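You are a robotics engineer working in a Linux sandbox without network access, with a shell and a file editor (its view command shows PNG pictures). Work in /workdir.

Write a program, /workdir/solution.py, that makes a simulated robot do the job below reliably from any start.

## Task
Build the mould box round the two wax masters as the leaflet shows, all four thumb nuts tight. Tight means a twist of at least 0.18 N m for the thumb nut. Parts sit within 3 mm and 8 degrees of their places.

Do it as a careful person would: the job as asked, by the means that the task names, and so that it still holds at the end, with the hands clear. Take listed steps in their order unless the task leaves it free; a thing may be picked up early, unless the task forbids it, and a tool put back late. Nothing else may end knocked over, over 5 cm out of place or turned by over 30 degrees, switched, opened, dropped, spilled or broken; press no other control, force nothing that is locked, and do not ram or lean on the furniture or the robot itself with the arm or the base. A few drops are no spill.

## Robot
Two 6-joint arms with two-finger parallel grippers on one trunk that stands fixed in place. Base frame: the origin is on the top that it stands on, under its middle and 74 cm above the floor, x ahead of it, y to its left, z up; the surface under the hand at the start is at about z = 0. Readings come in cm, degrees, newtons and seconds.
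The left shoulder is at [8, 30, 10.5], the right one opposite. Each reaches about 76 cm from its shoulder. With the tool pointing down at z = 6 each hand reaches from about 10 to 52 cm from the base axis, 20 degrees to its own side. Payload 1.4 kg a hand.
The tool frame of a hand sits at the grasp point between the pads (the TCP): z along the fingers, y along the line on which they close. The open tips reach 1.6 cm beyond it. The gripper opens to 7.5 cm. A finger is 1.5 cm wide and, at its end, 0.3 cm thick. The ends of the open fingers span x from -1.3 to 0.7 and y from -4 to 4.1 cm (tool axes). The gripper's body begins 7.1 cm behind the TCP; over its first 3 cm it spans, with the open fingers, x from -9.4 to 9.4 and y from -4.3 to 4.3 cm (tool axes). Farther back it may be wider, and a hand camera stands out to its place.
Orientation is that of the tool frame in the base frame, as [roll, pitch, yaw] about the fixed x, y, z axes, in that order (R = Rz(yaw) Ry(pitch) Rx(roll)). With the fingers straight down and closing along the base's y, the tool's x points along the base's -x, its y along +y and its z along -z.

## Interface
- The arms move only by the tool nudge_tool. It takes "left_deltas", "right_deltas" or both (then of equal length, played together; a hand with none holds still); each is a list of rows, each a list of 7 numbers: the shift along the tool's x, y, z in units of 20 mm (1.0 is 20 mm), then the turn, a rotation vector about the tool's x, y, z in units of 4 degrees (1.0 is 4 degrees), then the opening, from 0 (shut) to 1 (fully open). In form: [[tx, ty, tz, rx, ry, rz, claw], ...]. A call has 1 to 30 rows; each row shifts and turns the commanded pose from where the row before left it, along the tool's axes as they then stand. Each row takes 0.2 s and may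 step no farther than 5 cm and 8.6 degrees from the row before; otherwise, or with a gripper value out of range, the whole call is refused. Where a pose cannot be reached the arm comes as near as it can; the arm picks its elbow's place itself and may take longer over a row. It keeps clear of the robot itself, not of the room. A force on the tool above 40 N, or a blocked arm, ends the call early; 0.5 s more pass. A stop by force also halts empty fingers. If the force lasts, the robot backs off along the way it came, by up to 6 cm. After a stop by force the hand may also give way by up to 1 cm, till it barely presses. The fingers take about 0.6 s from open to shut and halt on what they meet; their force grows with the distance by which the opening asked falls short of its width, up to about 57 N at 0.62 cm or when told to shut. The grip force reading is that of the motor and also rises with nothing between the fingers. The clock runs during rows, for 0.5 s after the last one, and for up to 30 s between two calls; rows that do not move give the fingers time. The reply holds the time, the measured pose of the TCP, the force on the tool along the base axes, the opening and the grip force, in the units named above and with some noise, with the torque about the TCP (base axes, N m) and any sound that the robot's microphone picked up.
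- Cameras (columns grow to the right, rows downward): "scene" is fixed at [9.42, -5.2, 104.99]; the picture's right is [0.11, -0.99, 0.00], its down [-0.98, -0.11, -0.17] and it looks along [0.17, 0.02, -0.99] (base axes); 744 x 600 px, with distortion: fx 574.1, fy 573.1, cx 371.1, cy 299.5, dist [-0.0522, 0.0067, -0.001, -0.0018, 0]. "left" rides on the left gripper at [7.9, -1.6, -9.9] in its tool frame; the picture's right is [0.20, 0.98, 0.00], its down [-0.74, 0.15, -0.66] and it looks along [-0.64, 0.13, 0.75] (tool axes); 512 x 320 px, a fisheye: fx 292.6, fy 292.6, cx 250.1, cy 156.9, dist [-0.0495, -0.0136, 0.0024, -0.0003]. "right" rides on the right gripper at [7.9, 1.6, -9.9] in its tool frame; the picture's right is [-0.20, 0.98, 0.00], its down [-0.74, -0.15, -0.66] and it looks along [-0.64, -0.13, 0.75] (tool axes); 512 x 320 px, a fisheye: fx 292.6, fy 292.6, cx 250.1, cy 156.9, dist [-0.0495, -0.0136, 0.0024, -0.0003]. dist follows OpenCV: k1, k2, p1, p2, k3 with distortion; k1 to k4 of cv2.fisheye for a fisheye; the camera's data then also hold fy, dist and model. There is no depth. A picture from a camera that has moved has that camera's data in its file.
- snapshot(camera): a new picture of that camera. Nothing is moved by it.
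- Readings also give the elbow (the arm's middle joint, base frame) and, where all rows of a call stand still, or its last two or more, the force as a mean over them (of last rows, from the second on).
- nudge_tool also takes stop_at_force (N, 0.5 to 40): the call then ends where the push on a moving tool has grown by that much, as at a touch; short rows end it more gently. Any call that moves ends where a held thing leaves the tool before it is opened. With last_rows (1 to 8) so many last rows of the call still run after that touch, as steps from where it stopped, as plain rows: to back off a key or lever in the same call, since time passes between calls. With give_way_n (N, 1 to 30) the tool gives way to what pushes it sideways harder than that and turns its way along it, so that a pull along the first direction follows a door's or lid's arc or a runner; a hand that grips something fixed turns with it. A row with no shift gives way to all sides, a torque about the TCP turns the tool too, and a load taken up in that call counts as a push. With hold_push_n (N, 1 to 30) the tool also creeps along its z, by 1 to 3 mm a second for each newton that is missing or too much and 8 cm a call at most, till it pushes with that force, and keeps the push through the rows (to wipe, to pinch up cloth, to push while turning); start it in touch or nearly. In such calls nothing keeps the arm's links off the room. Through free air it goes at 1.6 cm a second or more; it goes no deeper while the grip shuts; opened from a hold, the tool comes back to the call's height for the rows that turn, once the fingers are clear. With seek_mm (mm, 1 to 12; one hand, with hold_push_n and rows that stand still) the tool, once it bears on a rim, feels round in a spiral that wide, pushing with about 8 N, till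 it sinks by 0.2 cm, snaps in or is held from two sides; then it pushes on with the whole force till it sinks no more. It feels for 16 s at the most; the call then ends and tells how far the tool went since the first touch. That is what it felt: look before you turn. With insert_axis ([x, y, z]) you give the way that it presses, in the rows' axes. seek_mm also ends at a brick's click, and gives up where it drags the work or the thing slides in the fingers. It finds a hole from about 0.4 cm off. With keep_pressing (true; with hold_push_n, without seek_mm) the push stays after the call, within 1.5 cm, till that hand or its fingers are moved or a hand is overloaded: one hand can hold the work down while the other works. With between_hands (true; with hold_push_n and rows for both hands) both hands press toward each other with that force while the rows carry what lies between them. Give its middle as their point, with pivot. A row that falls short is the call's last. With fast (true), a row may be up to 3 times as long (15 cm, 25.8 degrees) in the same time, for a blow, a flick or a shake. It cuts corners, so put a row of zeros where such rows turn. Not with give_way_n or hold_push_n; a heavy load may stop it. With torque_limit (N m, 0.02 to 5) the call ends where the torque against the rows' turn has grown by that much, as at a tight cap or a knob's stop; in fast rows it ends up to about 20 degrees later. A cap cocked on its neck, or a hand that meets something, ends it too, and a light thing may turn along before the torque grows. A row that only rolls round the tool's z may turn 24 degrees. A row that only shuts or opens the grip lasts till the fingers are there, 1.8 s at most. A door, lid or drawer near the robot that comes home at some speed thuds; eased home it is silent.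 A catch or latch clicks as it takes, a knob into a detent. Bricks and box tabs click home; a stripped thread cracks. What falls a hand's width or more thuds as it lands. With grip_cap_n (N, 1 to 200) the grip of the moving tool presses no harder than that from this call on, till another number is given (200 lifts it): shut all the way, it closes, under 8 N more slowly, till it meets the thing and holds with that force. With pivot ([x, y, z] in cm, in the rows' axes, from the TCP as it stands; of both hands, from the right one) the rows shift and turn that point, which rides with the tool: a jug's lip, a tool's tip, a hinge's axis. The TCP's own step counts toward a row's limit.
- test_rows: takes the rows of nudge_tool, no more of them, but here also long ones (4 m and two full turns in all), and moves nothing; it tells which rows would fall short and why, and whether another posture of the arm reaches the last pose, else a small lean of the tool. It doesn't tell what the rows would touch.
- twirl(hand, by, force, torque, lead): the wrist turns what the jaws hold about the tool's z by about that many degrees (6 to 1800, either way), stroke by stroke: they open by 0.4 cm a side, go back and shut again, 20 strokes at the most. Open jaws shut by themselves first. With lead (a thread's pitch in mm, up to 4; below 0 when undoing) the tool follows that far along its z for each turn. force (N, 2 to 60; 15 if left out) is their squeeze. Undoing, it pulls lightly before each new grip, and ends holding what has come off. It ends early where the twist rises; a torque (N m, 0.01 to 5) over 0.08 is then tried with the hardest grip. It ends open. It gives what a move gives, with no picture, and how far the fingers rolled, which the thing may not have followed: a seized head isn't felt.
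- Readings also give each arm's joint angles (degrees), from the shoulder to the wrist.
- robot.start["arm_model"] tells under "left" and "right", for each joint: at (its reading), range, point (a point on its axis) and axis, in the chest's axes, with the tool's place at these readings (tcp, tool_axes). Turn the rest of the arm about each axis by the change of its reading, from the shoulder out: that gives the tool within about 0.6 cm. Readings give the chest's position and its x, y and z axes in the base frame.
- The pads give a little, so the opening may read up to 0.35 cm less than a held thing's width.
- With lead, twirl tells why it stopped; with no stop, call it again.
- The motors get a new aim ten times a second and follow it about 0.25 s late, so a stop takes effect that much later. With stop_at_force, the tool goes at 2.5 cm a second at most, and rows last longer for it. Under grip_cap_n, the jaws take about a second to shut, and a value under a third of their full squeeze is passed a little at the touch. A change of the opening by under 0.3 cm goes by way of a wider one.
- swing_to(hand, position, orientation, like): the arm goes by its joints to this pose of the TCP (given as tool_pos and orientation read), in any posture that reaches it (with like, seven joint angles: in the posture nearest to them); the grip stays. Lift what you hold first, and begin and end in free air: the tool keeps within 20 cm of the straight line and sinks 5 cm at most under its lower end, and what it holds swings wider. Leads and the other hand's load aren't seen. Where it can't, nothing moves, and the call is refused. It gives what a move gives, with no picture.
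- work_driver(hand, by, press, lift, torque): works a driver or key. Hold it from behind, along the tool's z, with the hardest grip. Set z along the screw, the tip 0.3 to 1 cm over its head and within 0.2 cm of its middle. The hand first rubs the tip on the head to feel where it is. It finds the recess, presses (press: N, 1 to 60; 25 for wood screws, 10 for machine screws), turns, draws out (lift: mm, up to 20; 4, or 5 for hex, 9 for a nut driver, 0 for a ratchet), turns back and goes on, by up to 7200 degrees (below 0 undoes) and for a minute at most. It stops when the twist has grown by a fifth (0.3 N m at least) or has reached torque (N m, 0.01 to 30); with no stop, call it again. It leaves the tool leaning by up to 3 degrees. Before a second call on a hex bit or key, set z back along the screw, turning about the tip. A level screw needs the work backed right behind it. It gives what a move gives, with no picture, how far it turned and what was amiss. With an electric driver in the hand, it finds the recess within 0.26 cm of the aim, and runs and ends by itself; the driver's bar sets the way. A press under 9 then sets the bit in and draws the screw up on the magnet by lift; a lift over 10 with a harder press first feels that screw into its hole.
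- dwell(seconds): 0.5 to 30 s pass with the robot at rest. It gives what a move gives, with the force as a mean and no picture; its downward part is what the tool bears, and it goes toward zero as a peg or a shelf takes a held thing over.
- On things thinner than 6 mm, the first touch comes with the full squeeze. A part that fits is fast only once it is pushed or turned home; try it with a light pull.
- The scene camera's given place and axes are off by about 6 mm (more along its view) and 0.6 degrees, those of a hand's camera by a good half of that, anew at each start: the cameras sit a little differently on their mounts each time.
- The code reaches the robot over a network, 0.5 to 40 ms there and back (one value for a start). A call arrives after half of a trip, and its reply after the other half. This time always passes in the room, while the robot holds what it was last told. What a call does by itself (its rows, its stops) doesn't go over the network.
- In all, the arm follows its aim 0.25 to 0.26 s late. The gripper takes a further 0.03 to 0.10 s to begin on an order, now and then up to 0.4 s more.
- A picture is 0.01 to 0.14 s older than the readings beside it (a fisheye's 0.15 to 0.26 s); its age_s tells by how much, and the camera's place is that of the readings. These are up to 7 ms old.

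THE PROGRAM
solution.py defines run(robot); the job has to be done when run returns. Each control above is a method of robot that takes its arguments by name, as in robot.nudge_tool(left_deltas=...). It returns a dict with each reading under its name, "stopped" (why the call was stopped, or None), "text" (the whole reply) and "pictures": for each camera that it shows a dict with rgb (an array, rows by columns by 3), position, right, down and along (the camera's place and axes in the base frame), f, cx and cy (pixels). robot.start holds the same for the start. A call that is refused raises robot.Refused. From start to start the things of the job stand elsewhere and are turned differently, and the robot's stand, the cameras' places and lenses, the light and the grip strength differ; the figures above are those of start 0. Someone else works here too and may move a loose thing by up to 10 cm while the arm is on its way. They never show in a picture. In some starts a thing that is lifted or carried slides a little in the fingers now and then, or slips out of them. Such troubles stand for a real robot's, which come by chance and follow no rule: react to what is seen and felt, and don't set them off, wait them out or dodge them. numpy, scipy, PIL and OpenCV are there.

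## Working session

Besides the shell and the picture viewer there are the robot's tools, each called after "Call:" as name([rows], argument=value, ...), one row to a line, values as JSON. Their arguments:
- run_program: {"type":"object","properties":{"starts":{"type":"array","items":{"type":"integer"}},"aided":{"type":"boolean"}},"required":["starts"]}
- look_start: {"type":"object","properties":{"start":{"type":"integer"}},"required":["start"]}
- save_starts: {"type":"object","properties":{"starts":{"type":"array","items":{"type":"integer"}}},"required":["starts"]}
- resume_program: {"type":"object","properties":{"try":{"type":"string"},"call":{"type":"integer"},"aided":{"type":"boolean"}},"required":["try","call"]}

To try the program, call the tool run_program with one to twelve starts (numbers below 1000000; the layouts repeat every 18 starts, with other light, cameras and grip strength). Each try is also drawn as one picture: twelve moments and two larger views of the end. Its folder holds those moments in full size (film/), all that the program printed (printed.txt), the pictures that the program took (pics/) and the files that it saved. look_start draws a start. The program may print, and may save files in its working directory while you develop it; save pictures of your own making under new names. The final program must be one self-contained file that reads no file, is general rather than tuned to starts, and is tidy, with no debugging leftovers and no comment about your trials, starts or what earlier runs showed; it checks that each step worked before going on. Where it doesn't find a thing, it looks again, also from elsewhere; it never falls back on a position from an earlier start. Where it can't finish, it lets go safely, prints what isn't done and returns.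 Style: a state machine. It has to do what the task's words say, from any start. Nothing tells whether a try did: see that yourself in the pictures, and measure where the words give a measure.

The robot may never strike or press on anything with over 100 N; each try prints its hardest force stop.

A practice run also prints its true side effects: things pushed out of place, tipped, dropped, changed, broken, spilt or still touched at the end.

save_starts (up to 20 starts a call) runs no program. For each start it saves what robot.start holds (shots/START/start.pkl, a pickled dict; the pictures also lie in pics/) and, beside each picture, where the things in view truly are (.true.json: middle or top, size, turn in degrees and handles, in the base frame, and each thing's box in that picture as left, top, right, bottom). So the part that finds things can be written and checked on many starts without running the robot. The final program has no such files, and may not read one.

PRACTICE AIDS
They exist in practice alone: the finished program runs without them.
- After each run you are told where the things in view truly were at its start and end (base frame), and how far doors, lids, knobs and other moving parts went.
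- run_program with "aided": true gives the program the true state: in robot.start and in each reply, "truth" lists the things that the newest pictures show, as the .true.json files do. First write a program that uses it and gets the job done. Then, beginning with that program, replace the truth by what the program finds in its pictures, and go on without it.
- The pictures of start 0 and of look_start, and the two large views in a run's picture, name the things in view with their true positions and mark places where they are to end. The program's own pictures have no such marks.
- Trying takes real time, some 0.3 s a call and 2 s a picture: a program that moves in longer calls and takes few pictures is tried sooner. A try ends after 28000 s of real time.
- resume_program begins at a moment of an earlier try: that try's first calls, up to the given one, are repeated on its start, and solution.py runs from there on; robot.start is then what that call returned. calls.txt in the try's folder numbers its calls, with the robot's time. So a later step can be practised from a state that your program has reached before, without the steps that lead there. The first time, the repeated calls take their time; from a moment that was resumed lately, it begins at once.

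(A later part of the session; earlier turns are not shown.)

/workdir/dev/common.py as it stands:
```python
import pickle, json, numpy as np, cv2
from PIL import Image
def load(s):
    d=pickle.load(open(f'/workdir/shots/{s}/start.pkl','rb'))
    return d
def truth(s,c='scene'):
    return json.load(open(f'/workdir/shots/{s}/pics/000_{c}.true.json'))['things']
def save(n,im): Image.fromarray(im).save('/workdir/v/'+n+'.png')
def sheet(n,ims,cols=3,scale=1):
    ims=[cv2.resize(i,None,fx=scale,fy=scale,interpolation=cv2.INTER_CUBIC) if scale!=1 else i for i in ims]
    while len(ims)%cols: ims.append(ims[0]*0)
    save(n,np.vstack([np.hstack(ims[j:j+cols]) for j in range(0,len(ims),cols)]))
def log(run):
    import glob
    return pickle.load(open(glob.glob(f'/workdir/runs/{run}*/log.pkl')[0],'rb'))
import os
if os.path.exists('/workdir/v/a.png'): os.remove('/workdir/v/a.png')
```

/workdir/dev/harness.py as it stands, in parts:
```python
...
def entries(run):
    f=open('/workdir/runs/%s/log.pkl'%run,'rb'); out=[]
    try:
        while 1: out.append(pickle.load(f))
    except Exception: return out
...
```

```bash
cd /workdir/dev; cat src/p5*; cat harness.py
```

```text
# ======================================================================================
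# The kinds of things, how they are gripped, and where they belong
# ======================================================================================

@dataclass(eq=False)
class Kind:
    name: str
    boxes: list
    edges: object = None
    folds: int = 2                  # in so many turns about its z it is the same
    holds: list = ()                # poses of the tool in its frame, each with a cost
    width: float = 0.0              # between the pads
    room: float = 2.0               # by which the fingers stand wider on the way in
    squeeze: float = 30.0
    entry: float = 0.0              # above its seat, where it meets what guides it
    caught: float = 0.3             # above its seat, from where it can only slide into it
    rise: float = 7.5               # above its seat, where it clears all that is there
    held_edges: object = None


@dataclass(eq=False)
class Thing:
    kind: Kind
    T: np.ndarray
    trust: float = 0.0

    @property
    def boxes(self):
        return [box.at(self.T) for box in self.kind.boxes]

    @property
    def place(self):
        return self.T[:3, 3]


@dataclass(eq=False)
class Seat:
    kind: Kind
    T: np.ndarray                   # in the plate's frame
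    filled: bool = False
    proud: float = 0.0              # by which a nut still stands above it
    loose: bool = False             # a nut that is not known to be tight

    @property
    def done(self):
        return self.filled and not self.loose


def holds_at(places, best):
    tilts = (-30, -20, -10, 0, 10, 20, 30, 38, 45, 52)
    return [(tool_pose(p, 0, tilt), cost + abs(tilt - best) / 25) for p, cost in places for tilt in tilts]


def wall_kind(name, length):
    return Kind(name, [block(length, 0.4, 0, 4.4)], wall_edges(length, False), 2, holds_at([((3.3 - length / 2, 0, 4.1), 0)], 15),
                width=0.4, room=1.6, squeeze=40, entry=4.5, caught=2.8, rise=5.4, held_edges=wall_edges(length, True))


ROSE = Kind("rose", [drum(3.7, 0, 2.6)], rose_edges, 24, holds_at([((0, 0, 2.2), 0)], 10), width=3.6, entry=0.65)
DAISY = Kind("daisy", [drum(3.8, 0, 2.2)], daisy_edges, 24, holds_at([((0, 0, 2.1), 0)], 10), width=3.7, entry=0.65)
POST = Kind("post", [block(2.2, 2.2, 0, 4.5)], post_edges, 4, holds_at([((0, 0, 3.6), 0), ((0, 0, 2.6), 0.4)], 10),
            width=2.2, entry=6.53, caught=2.8, rise=9.0)
LONG_WALL, SHORT_WALL = WALLS = wall_kind("long wall", 10.5), wall_kind("short wall", 6.5)
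FRAME = Kind("frame", FRAME_BARS, frame_edges, 2,
             holds_at([((x, y, z), abs(x) / 3 + z - 1.15) for x in (0, -1.7, 1.7) for y in (4.2, -4.2) for z in (1.15, 1.75)], 15),
             width=2.0, room=1.8, squeeze=50, entry=2.03, caught=1.1, rise=4.0)
NUT = Kind("nut", [drum(2.5, 0, 1.6)], nut_edges, 24, holds_at([((0, 0, 1.9), 0)], 0), width=2.5, squeeze=25, entry=1.23, rise=3.7)
WALL_REST = Kind("wall rest", [block(13, 16.5, 0, 0.8)] + [block(6, 1.4, 0, 1.8, 0, y) for y in (-6.3, -2.1, 2.1, 6.3)])
FRAME_REST = Kind("frame rest", [block(1.2, 13.4, 0, 1.2, x) for x in (3.5, -3.5)] + [block(7, 2, 0, 1.2)])
LEAFLET = Kind("leaflet", [Box(pose(ry(rad(22)), (-2.4, 0, 0)) @ pose(None, (4, 0, 15)), np.array([4, 21.3, 16]))])
THREAD_START, THREAD_PITCH = 0.8, 0.13


def leaflet_steps():
    """The seats, step by step. Within a step the order is free."""
    return [[Seat(kind, upright(*pin, PLATE_TOP)) for kind, pin in zip((ROSE, DAISY), PINS)],
            [Seat(POST, upright(*stud, PLATE_TOP)) for stud in STUDS],
            [Seat(LONG_WALL, upright(x, 0, PLATE_TOP, np.pi / 2)) for x in (4, -4)]
            + [Seat(SHORT_WALL, upright(0, y, PLATE_TOP)) for y in (6, -6)],
            [Seat(FRAME, upright(0, 0, 6.1, np.pi / 2))],
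            [Seat(NUT, upright(*stud, 6.9), proud=THREAD_START, loose=True) for stud in STUDS]]


# ======================================================================================
# Planning
# ======================================================================================

@cache
def hand_points(side, gap):
    """Points on the surface of the gripper and of its camera, in the tool's frame."""
    points = []
    for z in (1.62, 1.2, 0.6, 0, -0.6, -1.2, -1.9, -2.6, -3.3, -4, -4.7):
        back = np.interp(z, (-4.6, -3.5, -2.2, 1.4, 1.62), (-9, -6, -4, -0.8, -0.3))
        thick = np.interp(z, (-4.6, -0.97, 1.62), (2.25, 0.73, 0.31))
        points += [(x, sign * (gap / 2 + y), z) for x in np.linspace(back, 0.5, int((0.5 - back) / 0.8) + 2)
                   for sign in (-1, 1) for y in (0, thick)]
    points += [(x, y, -5.5) for x in np.linspace(-9.4, 0.6, 10) for y in np.linspace(-4.6, 4.6, 9)]
    points += [(x, y, z) for x in (-9.4, -4.4, 0.6) for y in (-4.6, 0, 4.6) for z in (-8, -11, -15, -20)]
    camera = Box(pose(None, (8.6, -1.6 * SIDES[side], -10.6)), np.full(3, 1.6)).points(1.6)
    return np.vstack([points, camera, [(x, -0.2 * x * SIDES[side], -10.5) for x in (2, 3.5, 5, 6.5)]])


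def clearance(points, boxes):
    """The least distance of points from boxes and from the table, up to 3 cm."""
    low, high = points.min(axis=0) - 3, points.max(axis=0) + 3
    least = min(3.0, points[:, 2].min() + 0.5)
    for box in boxes:
        if (box.bounds[1] > low).all() and (box.bounds[0] < high).all():
            least = min(least, box.distance(points).min())
    return least


def arm_room(side, q, T, points, boxes):
    """The clearance of points of the tool at T, of the wrist and of the elbow."""
    joints = [frame[:3, 3] + 6 * way for frame in links(side, q)[2:4] for way in (X, Y, -X, -Y)]
    return min(clearance(apply(T, points), boxes), clearance(np.array(joints), boxes))


def within_reach(arm, T):
    """The pose T, leaning outward as little as it takes where the wrist cannot bend so far."""
    for _ in range(3):
        q = arm.joints(T, 1)[0]
        excess = q[3] - JOINT_HIGH[3] + rad(4.5)
        if excess < rad(0.3):
            break
        T = pose(turn_by(-1.2 * excess * rz(q[0])[:, 1]) @ T[:3, :3], T[:3, 3])
    return T


def backed(arm, T, rise):
    """A pose drawn back along the fingers till it is so much higher."""
    return within_reach(arm, T @ pose(None, (0, 0, rise / min(T[2, 2], -0.6))))


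def strain(arm, poses, gap, boxes):
    """A cost for how near the poses come to the joints' limits and to the boxes; infinite if too near."""
    postures = [arm.joints(T, 1) for T in poses]
    margin = min(15.0, *(margin for _, margin in postures))
    if margin < 3:
        return np.inf
    room = min(arm_room(arm.side, q, T, hand_points(arm.side, gap), boxes) for T, (q, _) in zip(poses, postures))
    return np.inf if room < 0.15 else 6 / margin + 0.5 / min(room, 1.5) + 0.2 * abs(postures[0][0][5])


def taking_strain(arm, kind, T, boxes):
    if joints_for(arm.side, T)[1] < -12:
        return np.inf
    poses = [within_reach(arm, T), backed(arm, T, 6), backed(arm, T, 3), backed(arm, moved(T, 2 * Z), 4.5)]
    leaning = deg(norm(step_between(T, poses[0])[3:]))
    return np.inf if leaning > 11 else leaning / 3 + strain(arm, poses, kind.width + kind.room, boxes)


def putting_strain(arm, kind, T, boxes):
    poses = [T, moved(T, kind.rise * Z)]
    return np.inf if any(joints_for(arm.side, T)[1] < -8 for T in poses) else strain(arm, poses, kind.width + 0.9, boxes)


def turns_of(kind, T):
    """The poses in which a thing at T is the same."""
    return [T @ pose(rz(2 * np.pi * k / kind.folds)) for k in range(kind.folds)]


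def spin_range(arm, place, hold, boxes):
    """The widest sweep, clockwise, of a hand that holds a nut there: its first and last turn of the nut's frame."""
    yaws = rad(np.arange(200, -201, -10)) + np.arctan2(*(place - arm_base(arm.side))[1::-1])
    free = [putting_strain(arm, NUT, upright(*place, yaw) @ hold, boxes) < 3 for yaw in yaws]
    ends = np.flatnonzero(np.diff(np.r_[False, free, False])).reshape(-1, 2)
    first, after = max(ends, key=lambda run: run[1] - run[0], default=(0, 1))
    return yaws[first], yaws[after - 1]


def ways_to(q0, q1):
    """Ways between two postures, first the straight one, then higher, wider and nearer arcs."""
    share = np.linspace(0, 1, 49)[:, None]
    yield q0 + (q1 - q0) * share
    level = q0 + (q1 - q0) * (1 - np.cos(np.pi * np.clip((share - 0.08) / 0.84, 0, 1))) / 2
    height = np.sin(np.pi * np.minimum(np.minimum(share, 1 - share) / 0.5, 0.5))
    for shoulder, elbow in ((4, 0), (8, 0), (13, 0), (0, -12), (0, -25), (20, 8), (30, 20), (45, 35)):
        yield np.clip(level + height * rad([0, -shoulder, elbow, 0, 0, 0]), JOINT_LOW + 0.01, JOINT_HIGH - 0.01)


def paced(side, way, pace=4.0):
    """Joint angles along a way, one set a row."""
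    tools = [links(side, q)[-1] for q in way]
    steps = np.array([step_between(A, B) for A, B in zip(tools, tools[1:])])
    rows = np.r_[0, np.cumsum(np.maximum(norm(steps[:, :3], axis=1) / pace, deg(norm(steps[:, 3:], axis=1)) / 7.5) + 1e-6)]
    speed = np.minimum(1, np.minimum(*[np.arange(1, int(rows[-1]) + 5)[::k] for k in (1, -1)]) / 3.5)
    at = np.cumsum(speed) / speed.sum() * rows[-1]
    return np.array([np.interp(at, rows, joint) for joint in way.T]).T


def way_between(arm, T, points, boxes, wanted=1.3):
    """Joint angles on which the points of the tool's frame reach the pose T clear of the boxes, or None."""
    goal, margin = arm.joints(T)
    if margin < 0:
        return None

    def room(tool, q):
        return min(arm_room(arm.side, q, tool, points, boxes), upper_arm_room(arm.side, q, tool) + wanted)

    ends = [(room(tool, q), tool[:3, 3]) for tool, q in ((arm.T, arm.q), (T, goal))]
    best, least_lack = None, np.inf
    for way in ways_to(arm.q, goal):
        lack = 0.0
        for q in way:
            tool = arm.calibration.tool(arm.side, q, arm.play)
            need = min(wanted, *(free - 0.1 + 0.2 * norm(tool[:3, 3] - place) for free, place in ends))
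            free = room(tool, q)
            lack = max(lack, need - free if free > min(need - 0.15, 0.4) else np.inf)
            if lack >= least_lack:
                break
        else:
            best, least_lack = way, lack
            if lack == 0:
                break
    return None if best is None else paced(arm.side, best)
"""development only: logs calls, checkpoints the job at each change of state"""
import pickle,glob,os,time,json,traceback
import numpy as np
class Rec:
    def __init__(s,robot,base=0): s.r=robot; s.start=robot.start; s.Refused=robot.Refused; s.n=base; s.job=None; s.state=''; s.f=open('log.pkl','wb'); s.clock=0
    def __getattr__(s,n):
        f=getattr(s.r,n)
        def g(**k):
            r=f(**k); s.n+=1; s.clock=r.get('clock',s.clock); j=s.job
            e=dict(n=s.n,call=n,args=k,r={a:b for a,b in r.items() if a!='pictures'},state=s.state)
            if j is not None:
                H=getattr(j,'held',None); e['held']=H and (H.kind.name,H.T); e['plate']=j.calibration.plate
                if n=='snapshot' and k['camera'] in j.arms:
                    a=j.arms[k['camera']]; p=r['pictures'][a.side]; p['call']=s.n; p['run']=os.getcwd(); os.makedirs('own',exist_ok=True); np.save('own/%d.npy'%s.n,p['rgb'])
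                    e.update(pic={a:b for a,b in p.items() if a!='rgb'},h=a.side,T=a.T,mount=a.mount,gap=a.gap,q=a.q,play=a.play,things=[(t.kind.name,t.T) for t in j.things])
                elif n!='snapshot': e['before']={h:a.T for h,a in j.arms.items()}
            pickle.dump(e,s.f); s.f.flush()
            if r.get('stopped'): s.note('  >>',str(r['stopped'])[:150])
            extra=[l for l in r['text'].split('\n') if n!='snapshot' and l and not l.startswith(('clock','left_','right_','chest','stops so far','left joints','right joints','stopped'))]
            if extra: s.note('  >>',' '.join(extra)[:120])
            return r
        return g
def rgb_of(p):
    return np.load('%s/own/%d.npy'%(p['run'],p['call']))
def dump(job,name,G):
    kinds={id(v):k for k,v in G.items() if type(v).__name__=='Kind'}
    class P(pickle.Pickler):
        def persistent_id(s,o):
            if isinstance(o,Rec): return ('robot',)
            if id(o) in kinds: return ('kind',kinds[id(o)])
            if isinstance(o,dict) and 'rgb' in o and 'call' in o: return ('pic',{a:b for a,b in o.items() if a!='rgb'})
            if isinstance(o,type) and G.get(o.__name__) is o: return ('class',o.__name__)
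        def reducer_override(s,o):
            if G.get(type(o).__name__) is type(o): return (object.__new__,(type(o),),o.__dict__)
            return NotImplemented
    P(open(name,'wb')).dump(job)
def restore(name,G,robot=None):
    class U(pickle.Unpickler):
        def persistent_load(s,i):
            if i[0]=='robot': return robot
            if i[0] in('kind','class'): return G[i[1]]
            return dict(i[1],rgb=rgb_of(i[1]))
    return U(open(name,'rb')).load()
def entries(run):
    f=open('/workdir/runs/%s/log.pkl'%run,'rb'); out=[]
    try:
        while 1: out.append(pickle.load(f))
    except Exception: return out
def picture_entries(run):
    return [e for e in entries(run) if 'pic' in e]
def with_rgb(e):
    return dict(e,pic=dict(e['pic'],rgb=rgb_of(e['pic'])))
def watch(G,robot,resume=None):
    """runs the job's states with logging; resume=(run,call)"""
    np.set_printoptions(precision=2,suppress=True,linewidth=200)
    r=Rec(robot,resume[1] if resume else 0); os.makedirs('ck',exist_ok=True); k=0
    tr=open('trace.txt','w')
    def note(*a): print(r.n,*a,file=tr,flush=True)
    G['note']=r.note=note
    import builtins; shown=[0]
    def few(*a):
        shown[0]+=1
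        if shown[0]<=5 or str(a[0]).startswith(('Not done','The mould')): builtins.print(*a)
    G['print']=few
    if resume:
        name=sorted(glob.glob('/workdir/runs/%s/ck/%04d_*'%resume))[resume[2] if len(resume)>2 else -1] if len(resume)==2 else sorted(glob.glob('/workdir/runs/%s/ck/%04d_*_%s'%resume))[-1]
        job=restore(name,G,r); state=getattr(job,os.path.basename(name).split('_',2)[2])
    else: job=G['Job'](r); state=job.survey
    r.job=job
    try:
        while state and r.clock<2000 and job.troubles<9:
            k+=1; r.state=state.__name__; note('==',r.state,'%.0f'%r.clock); dump(job,'ck/%04d_%03d_%s'%(r.n,k,r.state),G)
            state=job.step(state) if hasattr(job,'step') else state()
    except Exception: print(traceback.format_exc()[-900:])
    dump(job,'ck/%04d_%03d_end'%(r.n,k+1),G); print('clock %.0f cpu %.0f calls %d'%(r.clock,time.process_time(),r.n))
```

```bash
cd /workdir/runs; for d in 023*; do echo $d; tail -n 3 $d/printed.txt; done; du -sh /workdir/runs; df -h /workdir | tail -1; cat /workdir/dev/build.py
```

```text
023_start0
tighten: stopped in row 13 (right hand): the held thing left the tool; the comm
Not done: nut, nut, nut
clock 1454 cpu 86 calls 816
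023_start15
tighten: stopped in row 17 (left hand): the held thing left the tool; the comma
Not done: nut, nut, nut, nut
clock 1400 cpu 82 calls 787
023_start3
tilt_in: the long wall does not go in
Not done: long wall, short wall, short wall, frame, nut, nut, nut, nut
clock 3144 cpu 99 calls 3365
023_start7
tighten: stopped in row 9 (right hand): the held thing left the tool; the comma
Not done: nut, nut, nut, nut
clock 1262 cpu 77 calls 753
1.8G	/workdir/runs
/dev/vda        252G  3.3G   78G   4% /
import glob,sys
s=''.join(open(f).read() for f in sorted(glob.glob('/workdir/dev/src/p*.py')))
if len(sys.argv)>1 and sys.argv[1]=='dev':
    res=sys.argv[2] if len(sys.argv)>2 else 'None'
    s+="\n\ndef run(robot):\n    import sys; sys.path.insert(0,'/workdir/dev'); import harness; cv2.setNumThreads(1)\n    harness.watch(globals(),robot,%s)\n"%res
else: s=''.join(l for l in s.splitlines(True) if not l.rstrip().endswith('# dev'))
open('/workdir/solution.py','w').write(s)
```

Call:
run_program(starts=[1,2,3,4,5,6,8,10], aided=true)

```text
start 1: the program ran to its end; ended at 761 s after 445 calls; force stops 0; side effects: none; picture: runs/024_start1/film.png
truly, at the start (base frame, cm): red master rose middle [16.5, -25.2, 1.3], turned -134.0 degrees; yellow master daisy middle [10.3, -7.2, 1.1], turned -100.0 degrees; grooved post middle [48.8, -1.4, 2.3], turned 37.0 degrees; grooved post middle [19.3, 17.1, 2.3], turned 15.0 degrees; grooved post middle [44.1, -3.2, 2.3], turned -175.0 degrees; grooved post middle [8.2, 5.5, 2.3], turned 21.0 degrees; long amber wall middle [34.9, -47.3, 3.0], turned -114.0 degrees; long amber wall middle [31.1, -45.6, 3.0], turned -114.0 degrees; short amber wall middle [27.2, -43.9, 3.0], turned -114.0 degrees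; short amber wall middle [23.4, -42.2, 3.0], turned -114.0 degrees; blue top frame middle [47.6, -20.5, 1.6], turned -89.0 degrees; thumb nut middle [17.1, -9.6, 0.8], turned 104.0 degrees; thumb nut middle [52.8, 14.7, 0.8], turned 5.0 degrees; thumb nut middle [32.3, 3.5, 0.8], turned -101.0 degrees; thumb nut middle [31.6, 16.2, 0.8], turned 116.0 degrees; wall rest middle [29.2, -44.7, 0.9], turned -114.0 degrees
truly, at the end (base frame, cm): red master rose middle [32.5, -12.9, 2.9], turned 27.0 degrees; yellow master daisy middle [32.5, -18.1, 2.7], turned -128.0 degrees; grooved post middle [36.5, -9.5, 3.9], turned 1.0 degrees; grooved post middle [28.5, -9.5, 3.9], turned -91.0 degrees; grooved post middle [36.5, -21.5, 3.9], turned 180.0 degrees; grooved post middle [28.5, -21.5, 3.9], turned -90.0 degrees; long amber wall middle [23.0, -16.0, 0.2], turned 91.0 degrees; long amber wall middle [36.5, -15.5, 3.8], turned 90.0 degrees; short amber wall middle [32.4, -21.5, 3.8], turned 1.0 degrees; short amber wall middle [32.5, -9.6, 3.8], turned 0.0 degrees; blue top frame middle [47.6, -20.5, 1.6], turned -89.0 degrees; thumb nut middle [17.1, -9.6, 0.8], turned 104.0 degrees; thumb nut middle [52.8, 14.7, 0.8], turned 5.0 degrees; thumb nut middle [32.3, 3.5, 0.8], turned -101.0 degrees; thumb nut middle [31.6, 16.2, 0.8], turned 116.0 degrees; wall rest middle [29.1, -44.7, 0.9], turned -114.0 degrees
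inspect: the long wall is not in its seat
Not done: long wall, frame, nut, nut, nut, nut
clock 762 cpu 111 calls 445

start 2: the program ran to its end; ended at 1419 s after 743 calls; force stops 0; side effects: none; picture: runs/024_start2/film.png
truly, at the start (base frame, cm): red master rose middle [53.5, 24.1, 1.3], turned -155.0 degrees; yellow master daisy middle [19.0, -26.9, 1.1], turned 129.0 degrees; grooved post middle [43.2, 8.7, 2.3], turned 77.0 degrees; grooved post middle [26.3, 18.6, 2.3], turned 122.0 degrees; grooved post middle [31.3, 3.0, 2.3], turned -156.0 degrees; grooved post middle [41.5, 17.4, 2.3], turned 164.0 degrees; long amber wall middle [40.1, -46.4, 3.0], turned -129.0 degrees; long amber wall middle [36.8, -43.7, 3.0], turned -129.0 degrees; short amber wall middle [33.6, -41.1, 3.0], turned -129.0 degrees; short amber wall middle [30.3, -38.5, 3.0], turned -129.0 degrees; blue top frame middle [48.5, -9.9, 1.6], turned -97.0 degrees; thumb nut middle [34.3, 10.6, 0.8], turned -167.0 degrees; thumb nut middle [35.8, 24.1, 0.8], turned -53.0 degrees; thumb nut middle [50.1, 12.4, 0.8], turned -44.0 degrees; thumb nut middle [20.3, 12.5, 0.8], turned -171.0 degrees; wall rest middle [35.2, -42.4, 0.9], turned -129.0 degrees
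truly, at the end (base frame, cm): red master rose middle [32.5, -12.9, 2.9], turned 156.0 degrees; yellow master daisy middle [32.5, -18.1, 2.7], turned -150.0 degrees; grooved post middle [36.5, -9.5, 3.8], turned 0.0 degrees; grooved post middle [36.5, -21.5, 3.8], turned 90.0 degrees; grooved post middle [28.5, -21.5, 3.8], turned 180.0 degrees; grooved post middle [28.5, -9.5, 3.8], turned 90.0 degrees; long amber wall middle [36.5, -15.4, 3.8], turned -90.0 degrees; long amber wall middle [28.4, -15.4, 3.8], turned -90.0 degrees; short amber wall middle [32.6, -9.5, 3.8], turned -180.0 degrees; short amber wall middle [32.5, -21.5, 3.8], turned 180.0 degrees; blue top frame middle [32.5, -15.6, 6.5], turned -90.0 degrees; thumb nut middle [36.5, -21.5, 7.7], turned 124.0 degrees; thumb nut middle [28.5, -9.5, 7.7], turned -84.0 degrees; thumb nut middle [36.5, -9.5, 7.7], turned -25.0 degrees; thumb nut middle [28.5, -21.5, 7.7], turned -133.0 degrees; wall rest middle [35.2, -42.5, 0.9], turned -129.0 degrees
The mould box is built and its nuts are tight.
clock 1420 cpu 101 calls 743

start 3: the program ran to its end; ended at 1445 s after 763 calls; force stops 0; side effects: none; picture: runs/024_start3/film.png
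truly, at the start (base frame, cm): red master rose middle [45.6, 15.6, 1.3], turned 119.0 degrees; yellow master daisy middle [36.6, 18.6, 1.1], turned -69.0 degrees; grooved post middle [36.3, 42.6, 2.3], turned 152.0 degrees; grooved post middle [17.0, 17.4, 2.3], turned -24.0 degrees; grooved post middle [31.0, 18.6, 2.3], turned 6.0 degrees; grooved post middle [43.9, 26.9, 2.3], turned -115.0 degrees; long amber wall middle [35.0, -16.1, 3.0], turned -97.0 degrees; long amber wall middle [30.8, -15.5, 3.0], turned -97.0 degrees; short amber wall middle [26.7, -15.0, 3.0], turned -97.0 degrees; short amber wall middle [22.5, -14.5, 3.0], turned -97.0 degrees; blue top frame middle [48.7, 1.6, 1.6], turned -103.0 degrees; thumb nut middle [36.3, 27.0, 0.8], turned -117.0 degrees; thumb nut middle [17.9, 44.9, 0.8], turned -87.0 degrees; thumb nut middle [59.3, 37.5, 0.8], turned -85.0 degrees; thumb nut middle [46.9, 21.8, 0.8], turned -155.0 degrees; wall rest middle [28.8, -15.3, 0.9], turned -97.0 degrees
truly, at the end (base frame, cm): red master rose middle [32.5, 7.1, 2.9], turned 97.0 degrees; yellow master daisy middle [32.5, 1.9, 2.7], turned -87.0 degrees; grooved post middle [36.5, 10.5, 3.8], turned 91.0 degrees; grooved post middle [28.5, -1.5, 3.8], turned 0.0 degrees; grooved post middle [28.5, 10.5, 3.8], turned 0.0 degrees; grooved post middle [36.5, -1.5, 3.8], turned 179.0 degrees; long amber wall middle [36.6, 4.5, 3.8], turned -90.0 degrees; long amber wall middle [28.5, 4.5, 3.8], turned -90.0 degrees; short amber wall middle [32.5, -1.4, 3.8], turned 180.0 degrees; short amber wall middle [32.6, 10.5, 3.8], turned 0.0 degrees; blue top frame middle [32.5, 4.4, 6.5], turned -90.0 degrees; thumb nut middle [36.5, 10.5, 7.7], turned -68.0 degrees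; thumb nut middle [28.5, 10.5, 7.7], turned -125.0 degrees; thumb nut middle [36.5, -1.5, 7.7], turned -117.0 degrees; thumb nut middle [28.5, -1.5, 7.7], turned -135.0 degrees; wall rest middle [28.6, -15.3, 0.9], turned -97.0 degrees
The mould box is built and its nuts are tight.
clock 1446 cpu 111 calls 763

start 4: the program ran to its end; ended at 1485 s after 783 calls; force stops 0; side effects: none; picture: runs/024_start4/film.png
truly, at the start (base frame, cm): red master rose middle [49.8, 18.3, 1.3], turned -164.0 degrees; grooved post middle [22.7, -17.7, 2.3], turned -2.0 degrees; grooved post middle [19.6, 36.8, 2.3], turned -25.0 degrees; grooved post middle [35.3, 18.5, 2.3], turned -132.0 degrees; grooved post middle [35.2, 28.4, 2.3], turned -76.0 degrees; long amber wall middle [33.8, -34.8, 3.0], turned -96.0 degrees; long amber wall middle [29.6, -34.3, 3.0], turned -96.0 degrees; short amber wall middle [25.4, -33.8, 3.0], turned -96.0 degrees; short amber wall middle [21.2, -33.4, 3.0], turned -96.0 degrees; blue top frame middle [47.6, -4.3, 1.6], turned -89.0 degrees; thumb nut middle [26.1, 7.2, 0.8], turned 125.0 degrees; thumb nut middle [31.2, 23.3, 0.8], turned -165.0 degrees; thumb nut middle [45.8, 8.2, 0.8], turned 39.0 degrees; thumb nut middle [19.7, 8.4, 0.8], turned 172.0 degrees; wall rest middle [27.5, -34.1, 0.9], turned -96.0 degrees; mould box plate middle [32.5, -5.5, 4.1], turned -90.0 degrees
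truly, at the end (base frame, cm): red master rose middle [32.5, -2.9, 2.9], turned 168.0 degrees; yellow master daisy middle [32.5, -8.1, 2.7], turned -146.0 degrees; grooved post middle [28.5, -11.5, 3.8], turned 0.0 degrees; grooved post middle [28.5, 0.5, 3.8], turned -179.0 degrees; grooved post middle [36.5, -11.5, 3.8], turned 179.0 degrees; grooved post middle [36.5, 0.5, 3.8], turned -90.0 degrees; long amber wall middle [28.5, -5.5, 3.8], turned 90.0 degrees; long amber wall middle [36.5, -5.4, 3.8], turned 90.0 degrees; short amber wall middle [32.6, 0.6, 3.8], turned 0.0 degrees; short amber wall middle [32.5, -11.4, 3.8], turned 0.0 degrees; blue top frame middle [32.5, -5.6, 6.5], turned -90.0 degrees; thumb nut middle [36.5, -11.5, 7.7], turned 91.0 degrees; thumb nut middle [28.5, 0.5, 7.7], turned -141.0 degrees; thumb nut middle [36.5, 0.5, 7.7], turned 57.0 degrees; thumb nut middle [28.5, -11.5, 7.7], turned 148.0 degrees; wall rest middle [27.5, -34.1, 0.9], turned -96.0 degrees
The mould box is built and its nuts are tight.
clock 1485 cpu 114 calls 783

start 5: the program ran to its end; ended at 1507 s after 807 calls; force stops 0; side effects: none; picture: runs/024_start5/film.png
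truly, at the start (base frame, cm): red master rose middle [34.7, 22.5, 1.3], turned 118.0 degrees; yellow master daisy middle [17.5, -32.7, 1.1], turned 69.0 degrees; grooved post middle [16.3, -17.7, 2.3], turned -94.0 degrees; grooved post middle [53.2, 16.3, 2.3], turned 105.0 degrees; grooved post middle [50.5, -1.0, 2.3], turned 137.0 degrees; grooved post middle [61.2, 24.4, 2.3], turned -144.0 degrees; long amber wall middle [45.2, -28.9, 3.0], turned -77.0 degrees; long amber wall middle [41.1, -29.8, 3.0], turned -77.0 degrees; short amber wall middle [37.0, -30.8, 3.0], turned -77.0 degrees; short amber wall middle [32.9, -31.7, 3.0], turned -77.0 degrees; blue top frame middle [49.0, -12.9, 1.6], turned -88.0 degrees; thumb nut middle [41.0, 4.5, 0.8], turned 158.0 degrees; thumb nut middle [32.4, 7.2, 0.8], turned 98.0 degrees; thumb nut middle [26.1, 3.5, 0.8], turned 56.0 degrees; thumb nut middle [51.2, 4.0, 0.8], turned 105.0 degrees; wall rest middle [39.1, -30.3, 0.9], turned -77.0 degrees
truly, at the end (base frame, cm): red master rose middle [32.5, -7.9, 2.9], turned 66.0 degrees; yellow master daisy middle [32.5, -13.1, 2.7], turned -44.0 degrees; grooved post middle [28.5, -16.5, 3.8], turned -89.0 degrees; grooved post middle [28.5, -4.5, 3.8], turned -1.0 degrees; grooved post middle [36.5, -16.5, 3.8], turned 90.0 degrees; grooved post middle [36.5, -4.5, 3.8], turned -180.0 degrees; long amber wall middle [28.5, -10.5, 3.8], turned -90.0 degrees; long amber wall middle [36.5, -10.5, 3.8], turned 90.0 degrees; short amber wall middle [32.6, -16.5, 3.8], turned 0.0 degrees; short amber wall middle [32.6, -4.5, 3.8], turned 0.0 degrees; blue top frame middle [32.5, -10.5, 6.5], turned -90.0 degrees; thumb nut middle [28.5, -4.5, 7.7], turned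 -164.0 degrees; thumb nut middle [28.5, -16.5, 7.7], turned -138.0 degrees; thumb nut middle [36.5, -16.5, 7.7], turned 72.0 degrees; thumb nut middle [36.5, -4.5, 7.7], turned 117.0 degrees; wall rest middle [39.0, -30.3, 0.9], turned -77.0 degrees
grip: the post is not between the fingers
The mould box is built and its nuts are tight.
clock 1506 cpu 116 calls 807

start 6: the program ran to its end; ended at 1910 s after 1094 calls; force stops 0; side effects: none; picture: runs/024_start6/film.png
truly, at the start (base frame, cm): red master rose middle [45.3, 10.7, 1.3], turned 82.0 degrees; yellow master daisy middle [35.2, 18.3, 1.1], turned -25.0 degrees; grooved post middle [12.7, -2.1, 2.3], turned -62.0 degrees; grooved post middle [22.2, 14.5, 2.3], turned 43.0 degrees; grooved post middle [52.2, -11.7, 2.3], turned -147.0 degrees; grooved post middle [48.0, 17.6, 2.3], turned -128.0 degrees; long amber wall middle [42.7, -18.4, 3.0], turned -62.0 degrees; long amber wall middle [39.0, -20.4, 3.0], turned -62.0 degrees; short amber wall middle [35.3, -22.4, 3.0], turned -62.0 degrees; short amber wall middle [31.6, -24.4, 3.0], turned -62.0 degrees; blue top frame middle [48.7, -0.5, 1.6], turned -89.0 degrees; thumb nut middle [19.4, 1.5, 0.8], turned -112.0 degrees; thumb nut middle [41.6, 19.6, 0.8], turned -42.0 degrees; thumb nut middle [52.8, 16.1, 0.8], turned 115.0 degrees; thumb nut middle [51.7, 38.3, 0.8], turned -108.0 degrees; wall rest middle [37.1, -21.4, 0.9], turned -62.0 degrees
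truly, at the end (base frame, cm): red master rose middle [32.5, 2.1, 2.9], turned 108.0 degrees; yellow master daisy middle [32.5, -3.1, 2.7], turned -45.0 degrees; grooved post middle [36.5, 5.5, 3.8], turned 0.0 degrees; grooved post middle [28.5, 5.5, 3.8], turned 90.0 degrees; grooved post middle [36.5, -6.5, 3.9], turned 180.0 degrees; grooved post middle [28.5, -6.5, 3.9], turned -180.0 degrees; long amber wall middle [28.5, -0.5, 3.8], turned 90.0 degrees; long amber wall middle [36.5, -0.5, 3.8], turned 90.0 degrees; short amber wall middle [32.6, 5.6, 3.8], turned 0.0 degrees; short amber wall middle [32.5, -6.5, 3.8], turned 0.0 degrees; blue top frame middle [32.5, -0.4, 6.5], turned -90.0 degrees; thumb nut middle [28.5, -6.5, 8.3], turned -18.0 degrees; thumb nut middle [28.5, 5.5, 7.7], turned 16.0 degrees; thumb nut middle [56.1, 21.9, 1.3], turned -72.0 degrees; thumb nut middle [36.5, 5.5, 7.7], turned -91.0 degrees; wall rest middle [37.2, -21.4, 0.9], turned -62.0 degrees
slip_on: the nut has left the fingers
slip_on: out of reach
carry: there is no free way
approach: the nut is not where it was
slip_on: the nut does not go on
Not done: nut, nut
clock 1910 cpu 198 calls 1094

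start 8: the program ran to its end; ended at 1450 s after 756 calls; force stops 0; side effects: none; picture: runs/024_start8/film.png
truly, at the start (base frame, cm): red master rose middle [25.1, -18.3, 1.3], turned -160.0 degrees; yellow master daisy middle [15.1, -25.4, 1.1], turned -67.0 degrees; grooved post middle [31.0, 7.5, 2.3], turned 107.0 degrees; grooved post middle [33.5, 42.8, 2.3], turned 19.0 degrees; grooved post middle [17.6, 8.2, 2.3], turned 58.0 degrees; grooved post middle [47.8, 8.5, 2.3], turned 163.0 degrees; long amber wall middle [48.8, -28.9, 3.0], turned -98.0 degrees; long amber wall middle [44.6, -28.3, 3.0], turned -98.0 degrees; short amber wall middle [40.5, -27.7, 3.0], turned -98.0 degrees; short amber wall middle [36.3, -27.1, 3.0], turned -98.0 degrees; blue top frame middle [47.9, -8.5, 1.6], turned -100.0 degrees; thumb nut middle [21.9, 28.3, 0.8], turned -37.0 degrees; thumb nut middle [28.6, 32.9, 0.8], turned 141.0 degrees; thumb nut middle [38.2, 19.6, 0.8], turned -82.0 degrees; thumb nut middle [48.3, 21.0, 0.8], turned -83.0 degrees; wall rest middle [42.5, -28.0, 0.9], turned -98.0 degrees
truly, at the end (base frame, cm): red master rose middle [32.5, -2.9, 2.9], turned -177.0 degrees; yellow master daisy middle [32.5, -8.1, 2.7], turned -93.0 degrees; grooved post middle [36.5, -11.5, 3.8], turned 90.0 degrees; grooved post middle [28.5, 0.5, 3.8], turned -90.0 degrees; grooved post middle [28.5, -11.5, 3.8], turned 0.0 degrees; grooved post middle [36.5, 0.5, 3.8], turned -180.0 degrees; long amber wall middle [28.5, -5.5, 3.8], turned 90.0 degrees; long amber wall middle [36.6, -5.4, 3.8], turned -90.0 degrees; short amber wall middle [32.6, 0.6, 3.8], turned 180.0 degrees; short amber wall middle [32.5, -11.6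, 3.8], turned 180.0 degrees; blue top frame middle [32.5, -5.5, 6.5], turned -90.0 degrees; thumb nut middle [28.5, 0.5, 7.7], turned -65.0 degrees; thumb nut middle [36.5, 0.5, 7.7], turned 95.0 degrees; thumb nut middle [36.5, -11.5, 7.7], turned -65.0 degrees; thumb nut middle [28.5, -11.5, 7.7], turned -104.0 degrees; wall rest middle [42.3, -27.9, 0.9], turned -99.0 degrees
The mould box is built and its nuts are tight.
clock 1450 cpu 114 calls 756

start 10: the program ran to its end; ended at 1583 s after 813 calls; force stops 0; side effects: none; picture: runs/024_start10/film.png
truly, at the start (base frame, cm): red master rose middle [25.0, 12.4, 1.3], turned -158.0 degrees; yellow master daisy middle [16.4, -24.7, 1.1], turned 88.0 degrees; grooved post middle [43.6, -20.9, 2.3], turned -15.0 degrees; grooved post middle [13.2, 16.5, 2.3], turned 72.0 degrees; grooved post middle [16.9, -2.7, 2.3], turned 19.0 degrees; grooved post middle [34.8, 23.8, 2.3], turned 178.0 degrees; long amber wall middle [36.7, -36.0, 3.0], turned -92.0 degrees; long amber wall middle [32.5, -35.9, 3.0], turned -92.0 degrees; short amber wall middle [28.3, -35.7, 3.0], turned -92.0 degrees; short amber wall middle [24.1, -35.6, 3.0], turned -92.0 degrees; blue top frame middle [48.4, -5.4, 1.6], turned -87.0 degrees; thumb nut middle [51.0, 9.7, 0.8], turned -142.0 degrees; thumb nut middle [41.1, 9.9, 0.8], turned -85.0 degrees; thumb nut middle [44.6, 27.8, 0.8], turned -70.0 degrees; wall rest middle [30.4, -35.8, 0.9], turned -92.0 degrees; mould box plate middle [32.5, -5.5, 4.1], turned -90.0 degrees
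truly, at the end (base frame, cm): red master rose middle [32.5, -2.9, 2.9], turned -166.0 degrees; yellow master daisy middle [32.5, -8.1, 2.7], turned -57.0 degrees; grooved post middle [28.5, -11.5, 3.8], turned 0.0 degrees; grooved post middle [36.5, 0.5, 3.8], turned 90.0 degrees; grooved post middle [36.5, -11.5, 3.8], turned -90.0 degrees; grooved post middle [28.5, 0.5, 3.8], turned 90.0 degrees; long amber wall middle [36.5, -5.5, 3.8], turned 90.0 degrees; long amber wall middle [28.5, -5.5, 3.8], turned 90.0 degrees; short amber wall middle [32.6, 0.5, 3.8], turned 0.0 degrees; short amber wall middle [32.5, -11.5, 3.8], turned 0.0 degrees; blue top frame middle [32.5, -5.5, 6.5], turned -90.0 degrees; thumb nut middle [36.5, 0.5, 7.7], turned -140.0 degrees; thumb nut middle [36.5, -11.5, 7.7], turned -17.0 degrees; thumb nut middle [28.5, 0.5, 7.7], turned -71.0 degrees; thumb nut middle [28.5, -11.5, 7.7], turned -98.0 degrees; wall rest middle [30.3, -35.8, 0.9], turned -92.0 degrees
approach: the nut is not where it was
The mould box is built and its nuts are tight.
clock 1583 cpu 143 calls 813
```

```bash
cd /workdir/runs; for d in 024*; do echo "--- $d: retries $(grep -c RETRY $d/trace.txt) slid $(grep -c SLID $d/trace.txt)"; grep -E "TROUBLE|SLID|>>.*(thud|crack|left the|force)" $d/trace.txt | cut -c1-150; done; grep -E "tighten|nut " 024_start2/trace.txt | grep -v task | tail -60 | cut -c1-130
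```

```text
--- 024_start1: retries 0 slid 1
218 SLID
291 TROUBLE the long wall is not in its seat
--- 024_start10: retries 0 slid 0
664 TROUBLE the nut is not where it was
--- 024_start2: retries 0 slid 1
208 SLID
--- 024_start3: retries 0 slid 0
--- 024_start4: retries 1 slid 0
--- 024_start5: retries 2 slid 1
217 TROUBLE the post is not between the fingers
234 SLID
--- 024_start6: retries 11 slid 12
161 SLID
413 SLID
418   >> stopped in row 2 (right hand): the held thing left the tool; the commanded pose is now the measured one
425 TROUBLE the nut has left the fingers
704 SLID
706 SLID
723 SLID
732 TROUBLE out of reach
733 TROUBLE there is no free way
743 TROUBLE the nut is not where it was
856 SLID
860 SLID
895 SLID
913 SLID
931 SLID
949 SLID
966 SLID
977 TROUBLE the nut does not go on
978 TROUBLE there is no free way
989 TROUBLE the nut is not where it was
--- 024_start8: retries 1 slid 1
130 SLID
574    nut 0.85 [ 0.02 -0.02  0.37]
577    nut 0.80 [ 0.03 -0.07  0.16]
581    nut 0.81 [ 0.02 -0.07  0.14]
585    nut 0.84 [ 0.03 -0.06  0.08]
589    nut 0.84 [ 0.03 -0.06  0.01]
592    nut 0.88 [ 0.02 -0.04  0.07]
592 == tighten 1131
598    tighten 4 0.00 [0.01, 0.03, 0.01] turned 3.3 2.4
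599    tighten 8 0.05 [0.01, 0.03, 0.01] turned 7.0 2.4
600    tighten 12 0.02 [0.01, 0.03, 0.01] turned 10.7 2.4
601    tighten 16 0.07 [0.01, 0.03, 0.01] turned 14.5 2.4
602    tighten 20 0.11 [0.01, 0.03, 0.01] turned 18.1 2.4
603    tighten 24 0.12 [0.01, 0.03, 0.01] turned 22.1 2.4
604    tighten 28 0.12 [0.01, 0.03, 0.01] turned 25.9 2.4
605    tighten 32 0.18 [0.01, 0.03, 0.01] turned 29.6 2.4
606    tighten 36 0.20 [0.01, 0.03, 0.01] turned 33.1 2.4
607    tighten 40 0.14 [0.01, 0.03, 0.01] turned 37.7 2.38
608    tighten 44 0.17 [0.01, 0.03, 0.01] turned 42.1 2.35
609    tighten 48 0.31 [0.01, 0.03, 0.01] turned 45.2 2.35
610    tighten 52 0.33 [0.01, 0.03, 0.01] turned 48.6 2.35
612    nut 0.87 [-0.03 -0.    0.12]
645 PLACED nut 0.65 share 1.00 [-0.06  0.06 -0.22] lean 0.2
645 == reach_nut 1200
653    nut 0.84 [ 0.03 -0.09  0.42]
656    nut 0.81 [ 0.01 -0.1   0.36]
659    nut 0.78 [ 0.03 -0.07  0.28]
662    nut 0.78 [ 0.03 -0.08  0.19]
665    nut 0.80 [ 0.02 -0.08  0.15]
669    nut 0.73 [ 0.02 -0.09  0.03]
673    nut 0.76 [ 0.03 -0.06  0.01]
677    nut 0.77 [ 0.02 -0.09 -0.05]
680    nut 0.77 [ 0.02 -0.08 -0.09]
680 == tighten 1340
686    tighten 4 0.08 [0.0, 0.05, -0.04] turned 2.8 2.42
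687    tighten 8 0.09 [0.0, 0.05, -0.04] turned 6.8 2.42
688    tighten 12 0.11 [0.0, 0.05, -0.04] turned 10.3 2.42
689    tighten 16 0.18 [0.0, 0.05, -0.04] turned 14.0 2.42
690    tighten 20 0.17 [0.0, 0.05, -0.04] turned 17.7 2.42
691    tighten 24 0.26 [0.0, 0.05, -0.04] turned 21.5 2.42
692    tighten 28 0.31 [0.0, 0.05, -0.04] turned 24.9 2.42
693    tighten 32 0.35 [0.0, 0.05, -0.04] turned 28.5 2.42
695    nut 0.89 [-0.04  0.01  0.13]
696 == reach_nut 1359
700 == tighten 1366
706    tighten 4 0.21 [-0.01, 0.02, 0.02] turned 1.0 2.42
707    tighten 8 0.34 [-0.01, 0.02, 0.02] turned 4.6 2.42
709    nut 0.83 [-0.04 -0.02  0.06]
710 == reach_nut 1378
714 == tighten 1383
720    tighten 4 0.30 [-0.01, -0.03, 0.02] turned 0.8 2.42
721    tighten 8 0.32 [-0.01, -0.03, 0.02] turned 5.0 2.4
722    tighten 12 0.25 [-0.01, -0.03, 0.02] turned 9.7 2.4
723    tighten 16 0.23 [-0.01, -0.03, 0.02] turned 13.9 2.38
724    tighten 20 0.31 [-0.01, -0.03, 0.02] turned 17.3 2.35
725    tighten 24 0.48 [-0.01, -0.03, 0.02] turned 19.9 2.35
727    nut 0.79 [-0.03 -0.02  0.09]
728 == reach_nut 1399
733 == tighten 1406
739    tighten 4 0.36 [0.0, 0.01, 0.02] turned 1.1 2.4
741    nut 0.83 [-0.04 -0.02  0.05]
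```

```bash
cd /workdir/runs; tail -n 50 024_start1/trace.txt | cut -c1-170
```

```text
392 == choose 682
392 == search 682
392 == choose 682
392 task short wall [ 27.84 -43.7    0.81] right cost 2.5 tilt 10 [-0.  -6.   1.6] sweep 0 seat
392 == approach 682
395 locate 0.86 share 1.00 level 0.16 z 0.82 lean 1.8 [-0.17 -0.01  0.01]
395 == grip 690
397 locate 0.84 share 1.00 level 0.16 z 0.97 lean 0.5 [0.02 0.01 0.16]
398 gap 0.32 off [ 0.06  0.04 -0.1 ]
398 == lift 695
400   in hand 0.85 share 0.45 [-0.12 -0.02 -0.01] [-0.14 -0.41 -0.34] gap 0.32
400   in hand 0.92 share 0.46 [-0.15 -0.   -0.11] [-0.3  -2.4  -0.21] gap 0.32
400 == carry 697
402 sight 0.85 share 0.39 [-0.02  0.01 -0.04]
402   in hand 0.96 share 0.37 [-0.03 -0.03 -0.02] [-0.06 -0.04 -0.  ] gap 0.32
402   in hand 0.98 share 0.36 [ 0.04  0.01 -0.39] [ 0.03 -1.11 -0.04] gap 0.32
402 == tilt_in 703
407    corner [-0.12 -0.01  4.  ]
412    at [ 0.04 -0.04  3.06] lean 0.8 [-0.5, -1.2, 0.4] gap 0.32
413    at [ 0.03 -0.01 -0.22] lean 0.6 [-0.2, -0.7, 5.8] gap 0.32
413    at [ 0.03 -0.01 -0.22] lean 0.6 [-0.2, -0.7, 5.8] gap 0.32
413 == release 714
415 == inspect 717
417 sight 0.76 share 0.50 [ 0.02 -0.05 -0.08]
417 PLACED short wall 0.99 share 0.44 [0.   0.   0.03] lean 0.3
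417 == choose 719
417 task short wall [ 23.91 -42.03   0.83] right cost 2.6 tilt 10 [0.  6.  1.6] sweep 0 seat
417 == approach 719
420 locate 0.83 share 1.00 level 0.15 z 0.81 lean 0.2 [-0.02 -0.09 -0.01]
420 == grip 726
422 locate 0.83 share 1.00 level 0.15 z 0.97 lean 0.5 [-0.02  0.1   0.16]
423 gap 0.32 off [ 0.09  0.   -0.03]
423 == lift 730
425   in hand 0.92 share 0.46 [-0.11 -0.02 -0.01] [-0.03 -0.33 -0.08] gap 0.32
425   in hand 0.94 share 0.47 [-0.05  0.01 -0.33] [ 0.11 -1.99 -0.03] gap 0.32
425 == carry 733
427 sight 0.85 share 0.44 [-0.02  0.   -0.06]
427   in hand 0.93 share 0.39 [ 0.01 -0.01  0.01] [ 0.06 -0.2   0.08] gap 0.32
427   in hand 0.96 share 0.39 [-0.12 -0.01  0.01] [ 0.08 -1.95 -0.12] gap 0.32
427 == tilt_in 739
434    corner [-0.15 -0.05  4.19]
439    at [ 0.02 -0.02  3.32] lean 0.4 [-0.5, -0.4, -0.2] gap 0.32
440    at [-0.01 -0.02 -0.1 ] lean 0.4 [0.6, 0.5, 3.7] gap 0.32
440    at [-0.01 -0.02 -0.1 ] lean 0.4 [0.6, 0.5, 3.7] gap 0.32
440 == release 752
442 == inspect 756
444 sight 0.83 share 0.57 [-0.01  0.01 -0.01]
444 PLACED short wall 0.98 share 0.44 [ 0.   -0.    0.02] lean 0.0
444 == choose 758
444 == finish 758
```

```bash
cd /workdir/runs; awk '$1>=255 && $1<=300' 024_start1/trace.txt | cut -c1-170; cd ../dev; cat f1.py; python3 -c "
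import harness
E=harness.entries('024_start1')
for e in E:
    if 255<=e['n']<=295 and e['call']=='snapshot':
        print(e['n'],e['state'],[ (t['name'] if 'name' in t else t) for t in e['r'].get('truth',[])][:1])
print(E[270]['r'].keys())
"
```

```text
258    at [-0.01  0.03  3.3 ] lean 0.5 [-1.1, 0.7, -0.3] gap 0.32
259    at [ 0.04  0.09 -0.14] lean 0.4 [-0.2, 0.5, 4.4] gap 0.32
259    at [ 0.04  0.09 -0.14] lean 0.4 [-0.2, 0.5, 4.4] gap 0.32
259 == release 412
261 == inspect 415
263 sight 0.80 share 0.43 [ 0.04 -0.03 -0.04]
263 PLACED long wall 0.99 share 0.49 [-0.01 -0.   -0.02] lean 0.3
263 == choose 416
263 task long wall [ 35.8  -47.22   0.85] right cost 2.4 tilt 10 [-4.  -0.   1.6] sweep 0 seat
263 == approach 416
267 locate 0.93 share 1.00 level 0.17 z 0.87 lean 0.7 [-0.26  0.2   0.01]
267 == grip 426
269 locate 0.92 share 0.87 level 0.17 z 0.89 lean 0.1 [-0.    0.08  0.02]
270 gap 0.32 off [ 0.09 -0.03  0.15]
270 == lift 431
272   in hand 0.94 share 0.36 [-0.05 -0.01 -0.03] [-0.36 -0.11 -0.02] gap 0.32
272   in hand 0.95 share 0.36 [ 0.05  0.02 -0.47] [-0.26 -0.95  0.04] gap 0.32
272 == carry 433
275 sight 0.83 share 0.45 [ 0.   -0.01 -0.04]
275   in hand 0.94 share 0.36 [-0.17 -0.03 -0.03] [ 0.05 -0.33 -0.18] gap 0.32
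275   in hand 0.96 share 0.36 [-0.11  0.   -0.44] [ 0.09 -2.05 -0.12] gap 0.32
275 == tilt_in 443
280    corner [-0.12 -0.05  4.23]
285    at [ 0.02 -0.04  4.13] lean 0.6 [-1.4, -0.4, 7.1] gap 0.32
286    at [0.22 0.59 2.52] lean 1.5 [-2.4, 1.3, 24.0] gap 0.32
287    at [0.24 0.61 2.4 ] lean 2.0 [-3.2, 0.6, 20.0] gap 0.32
287 == release 456
289 == inspect 458
291 sight 0.80 share 0.53 [0.01 0.02 0.01]
291 PLACED long wall 0.18 share 0.52 [-0.   -0.01  2.93] lean 1.1
291 TROUBLE the long wall is not in its seat
291 == recover 460
293 == choose 462
293 == search 462
296 == choose 465
296 == search 465
298 == choose 468
298 == search 468
300 == choose 472
300 == search 472
from common import *
from lib import *
import harness,sys
K={k.name:k for k in (ROSE,DAISY,POST,LONG_WALL,SHORT_WALL,FRAME,NUT)}
def pics(run,ns,sc=1.6,over=True):
    E={e['n']:e for e in harness.picture_entries(run)}; ims=[]
    for n in ns:
        n=min(E,key=lambda k:abs(k-n)); e=harness.with_rgb(E[n]); v=vw(e); im=show(v,sc)
        if over and e['held']:
            k=K[e['held'][0]]; o=Outline(v,k.held_edges or k.edges,e['T']@e['held'][1]); dots(im,o.uv,sc,(255,0,255),1)
        cv2.putText(im,'%d %s'%(n,e['state']),(5,20),0,.7,(255,0,0),2); ims.append(im)
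    return ims
if __name__=='__main__':
    sheet('a',pics(sys.argv[1],map(int,sys.argv[2:])),2)
263 inspect ['red master rose']
267 approach ['red master rose']
269 grip ['red master rose']
272 lift ['red master rose']
275 carry ['red master rose']
281 tilt_in ['red master rose']
291 inspect ['red master rose']
292 recover ['red master rose']
dict_keys(['stopped', 'text', 'clock', 'left_tool_pos', 'left_orientation', 'left_ft_force', 'left_mean force', 'left_ft_torque', 'left_finger_gap', 'left_grasp_force', 'left_joint angles', 'left_elbow', 'right_tool_pos', 'right_orientation', 'right_ft_force', 'right_mean force', 'right_ft_torque', 'right_finger_gap', 'right_grasp_force', 'right_joint angles', 'right_elbow', "right joints allow a turn about the tool's z of", 'chest position', 'chest axes', 'truth'])
```

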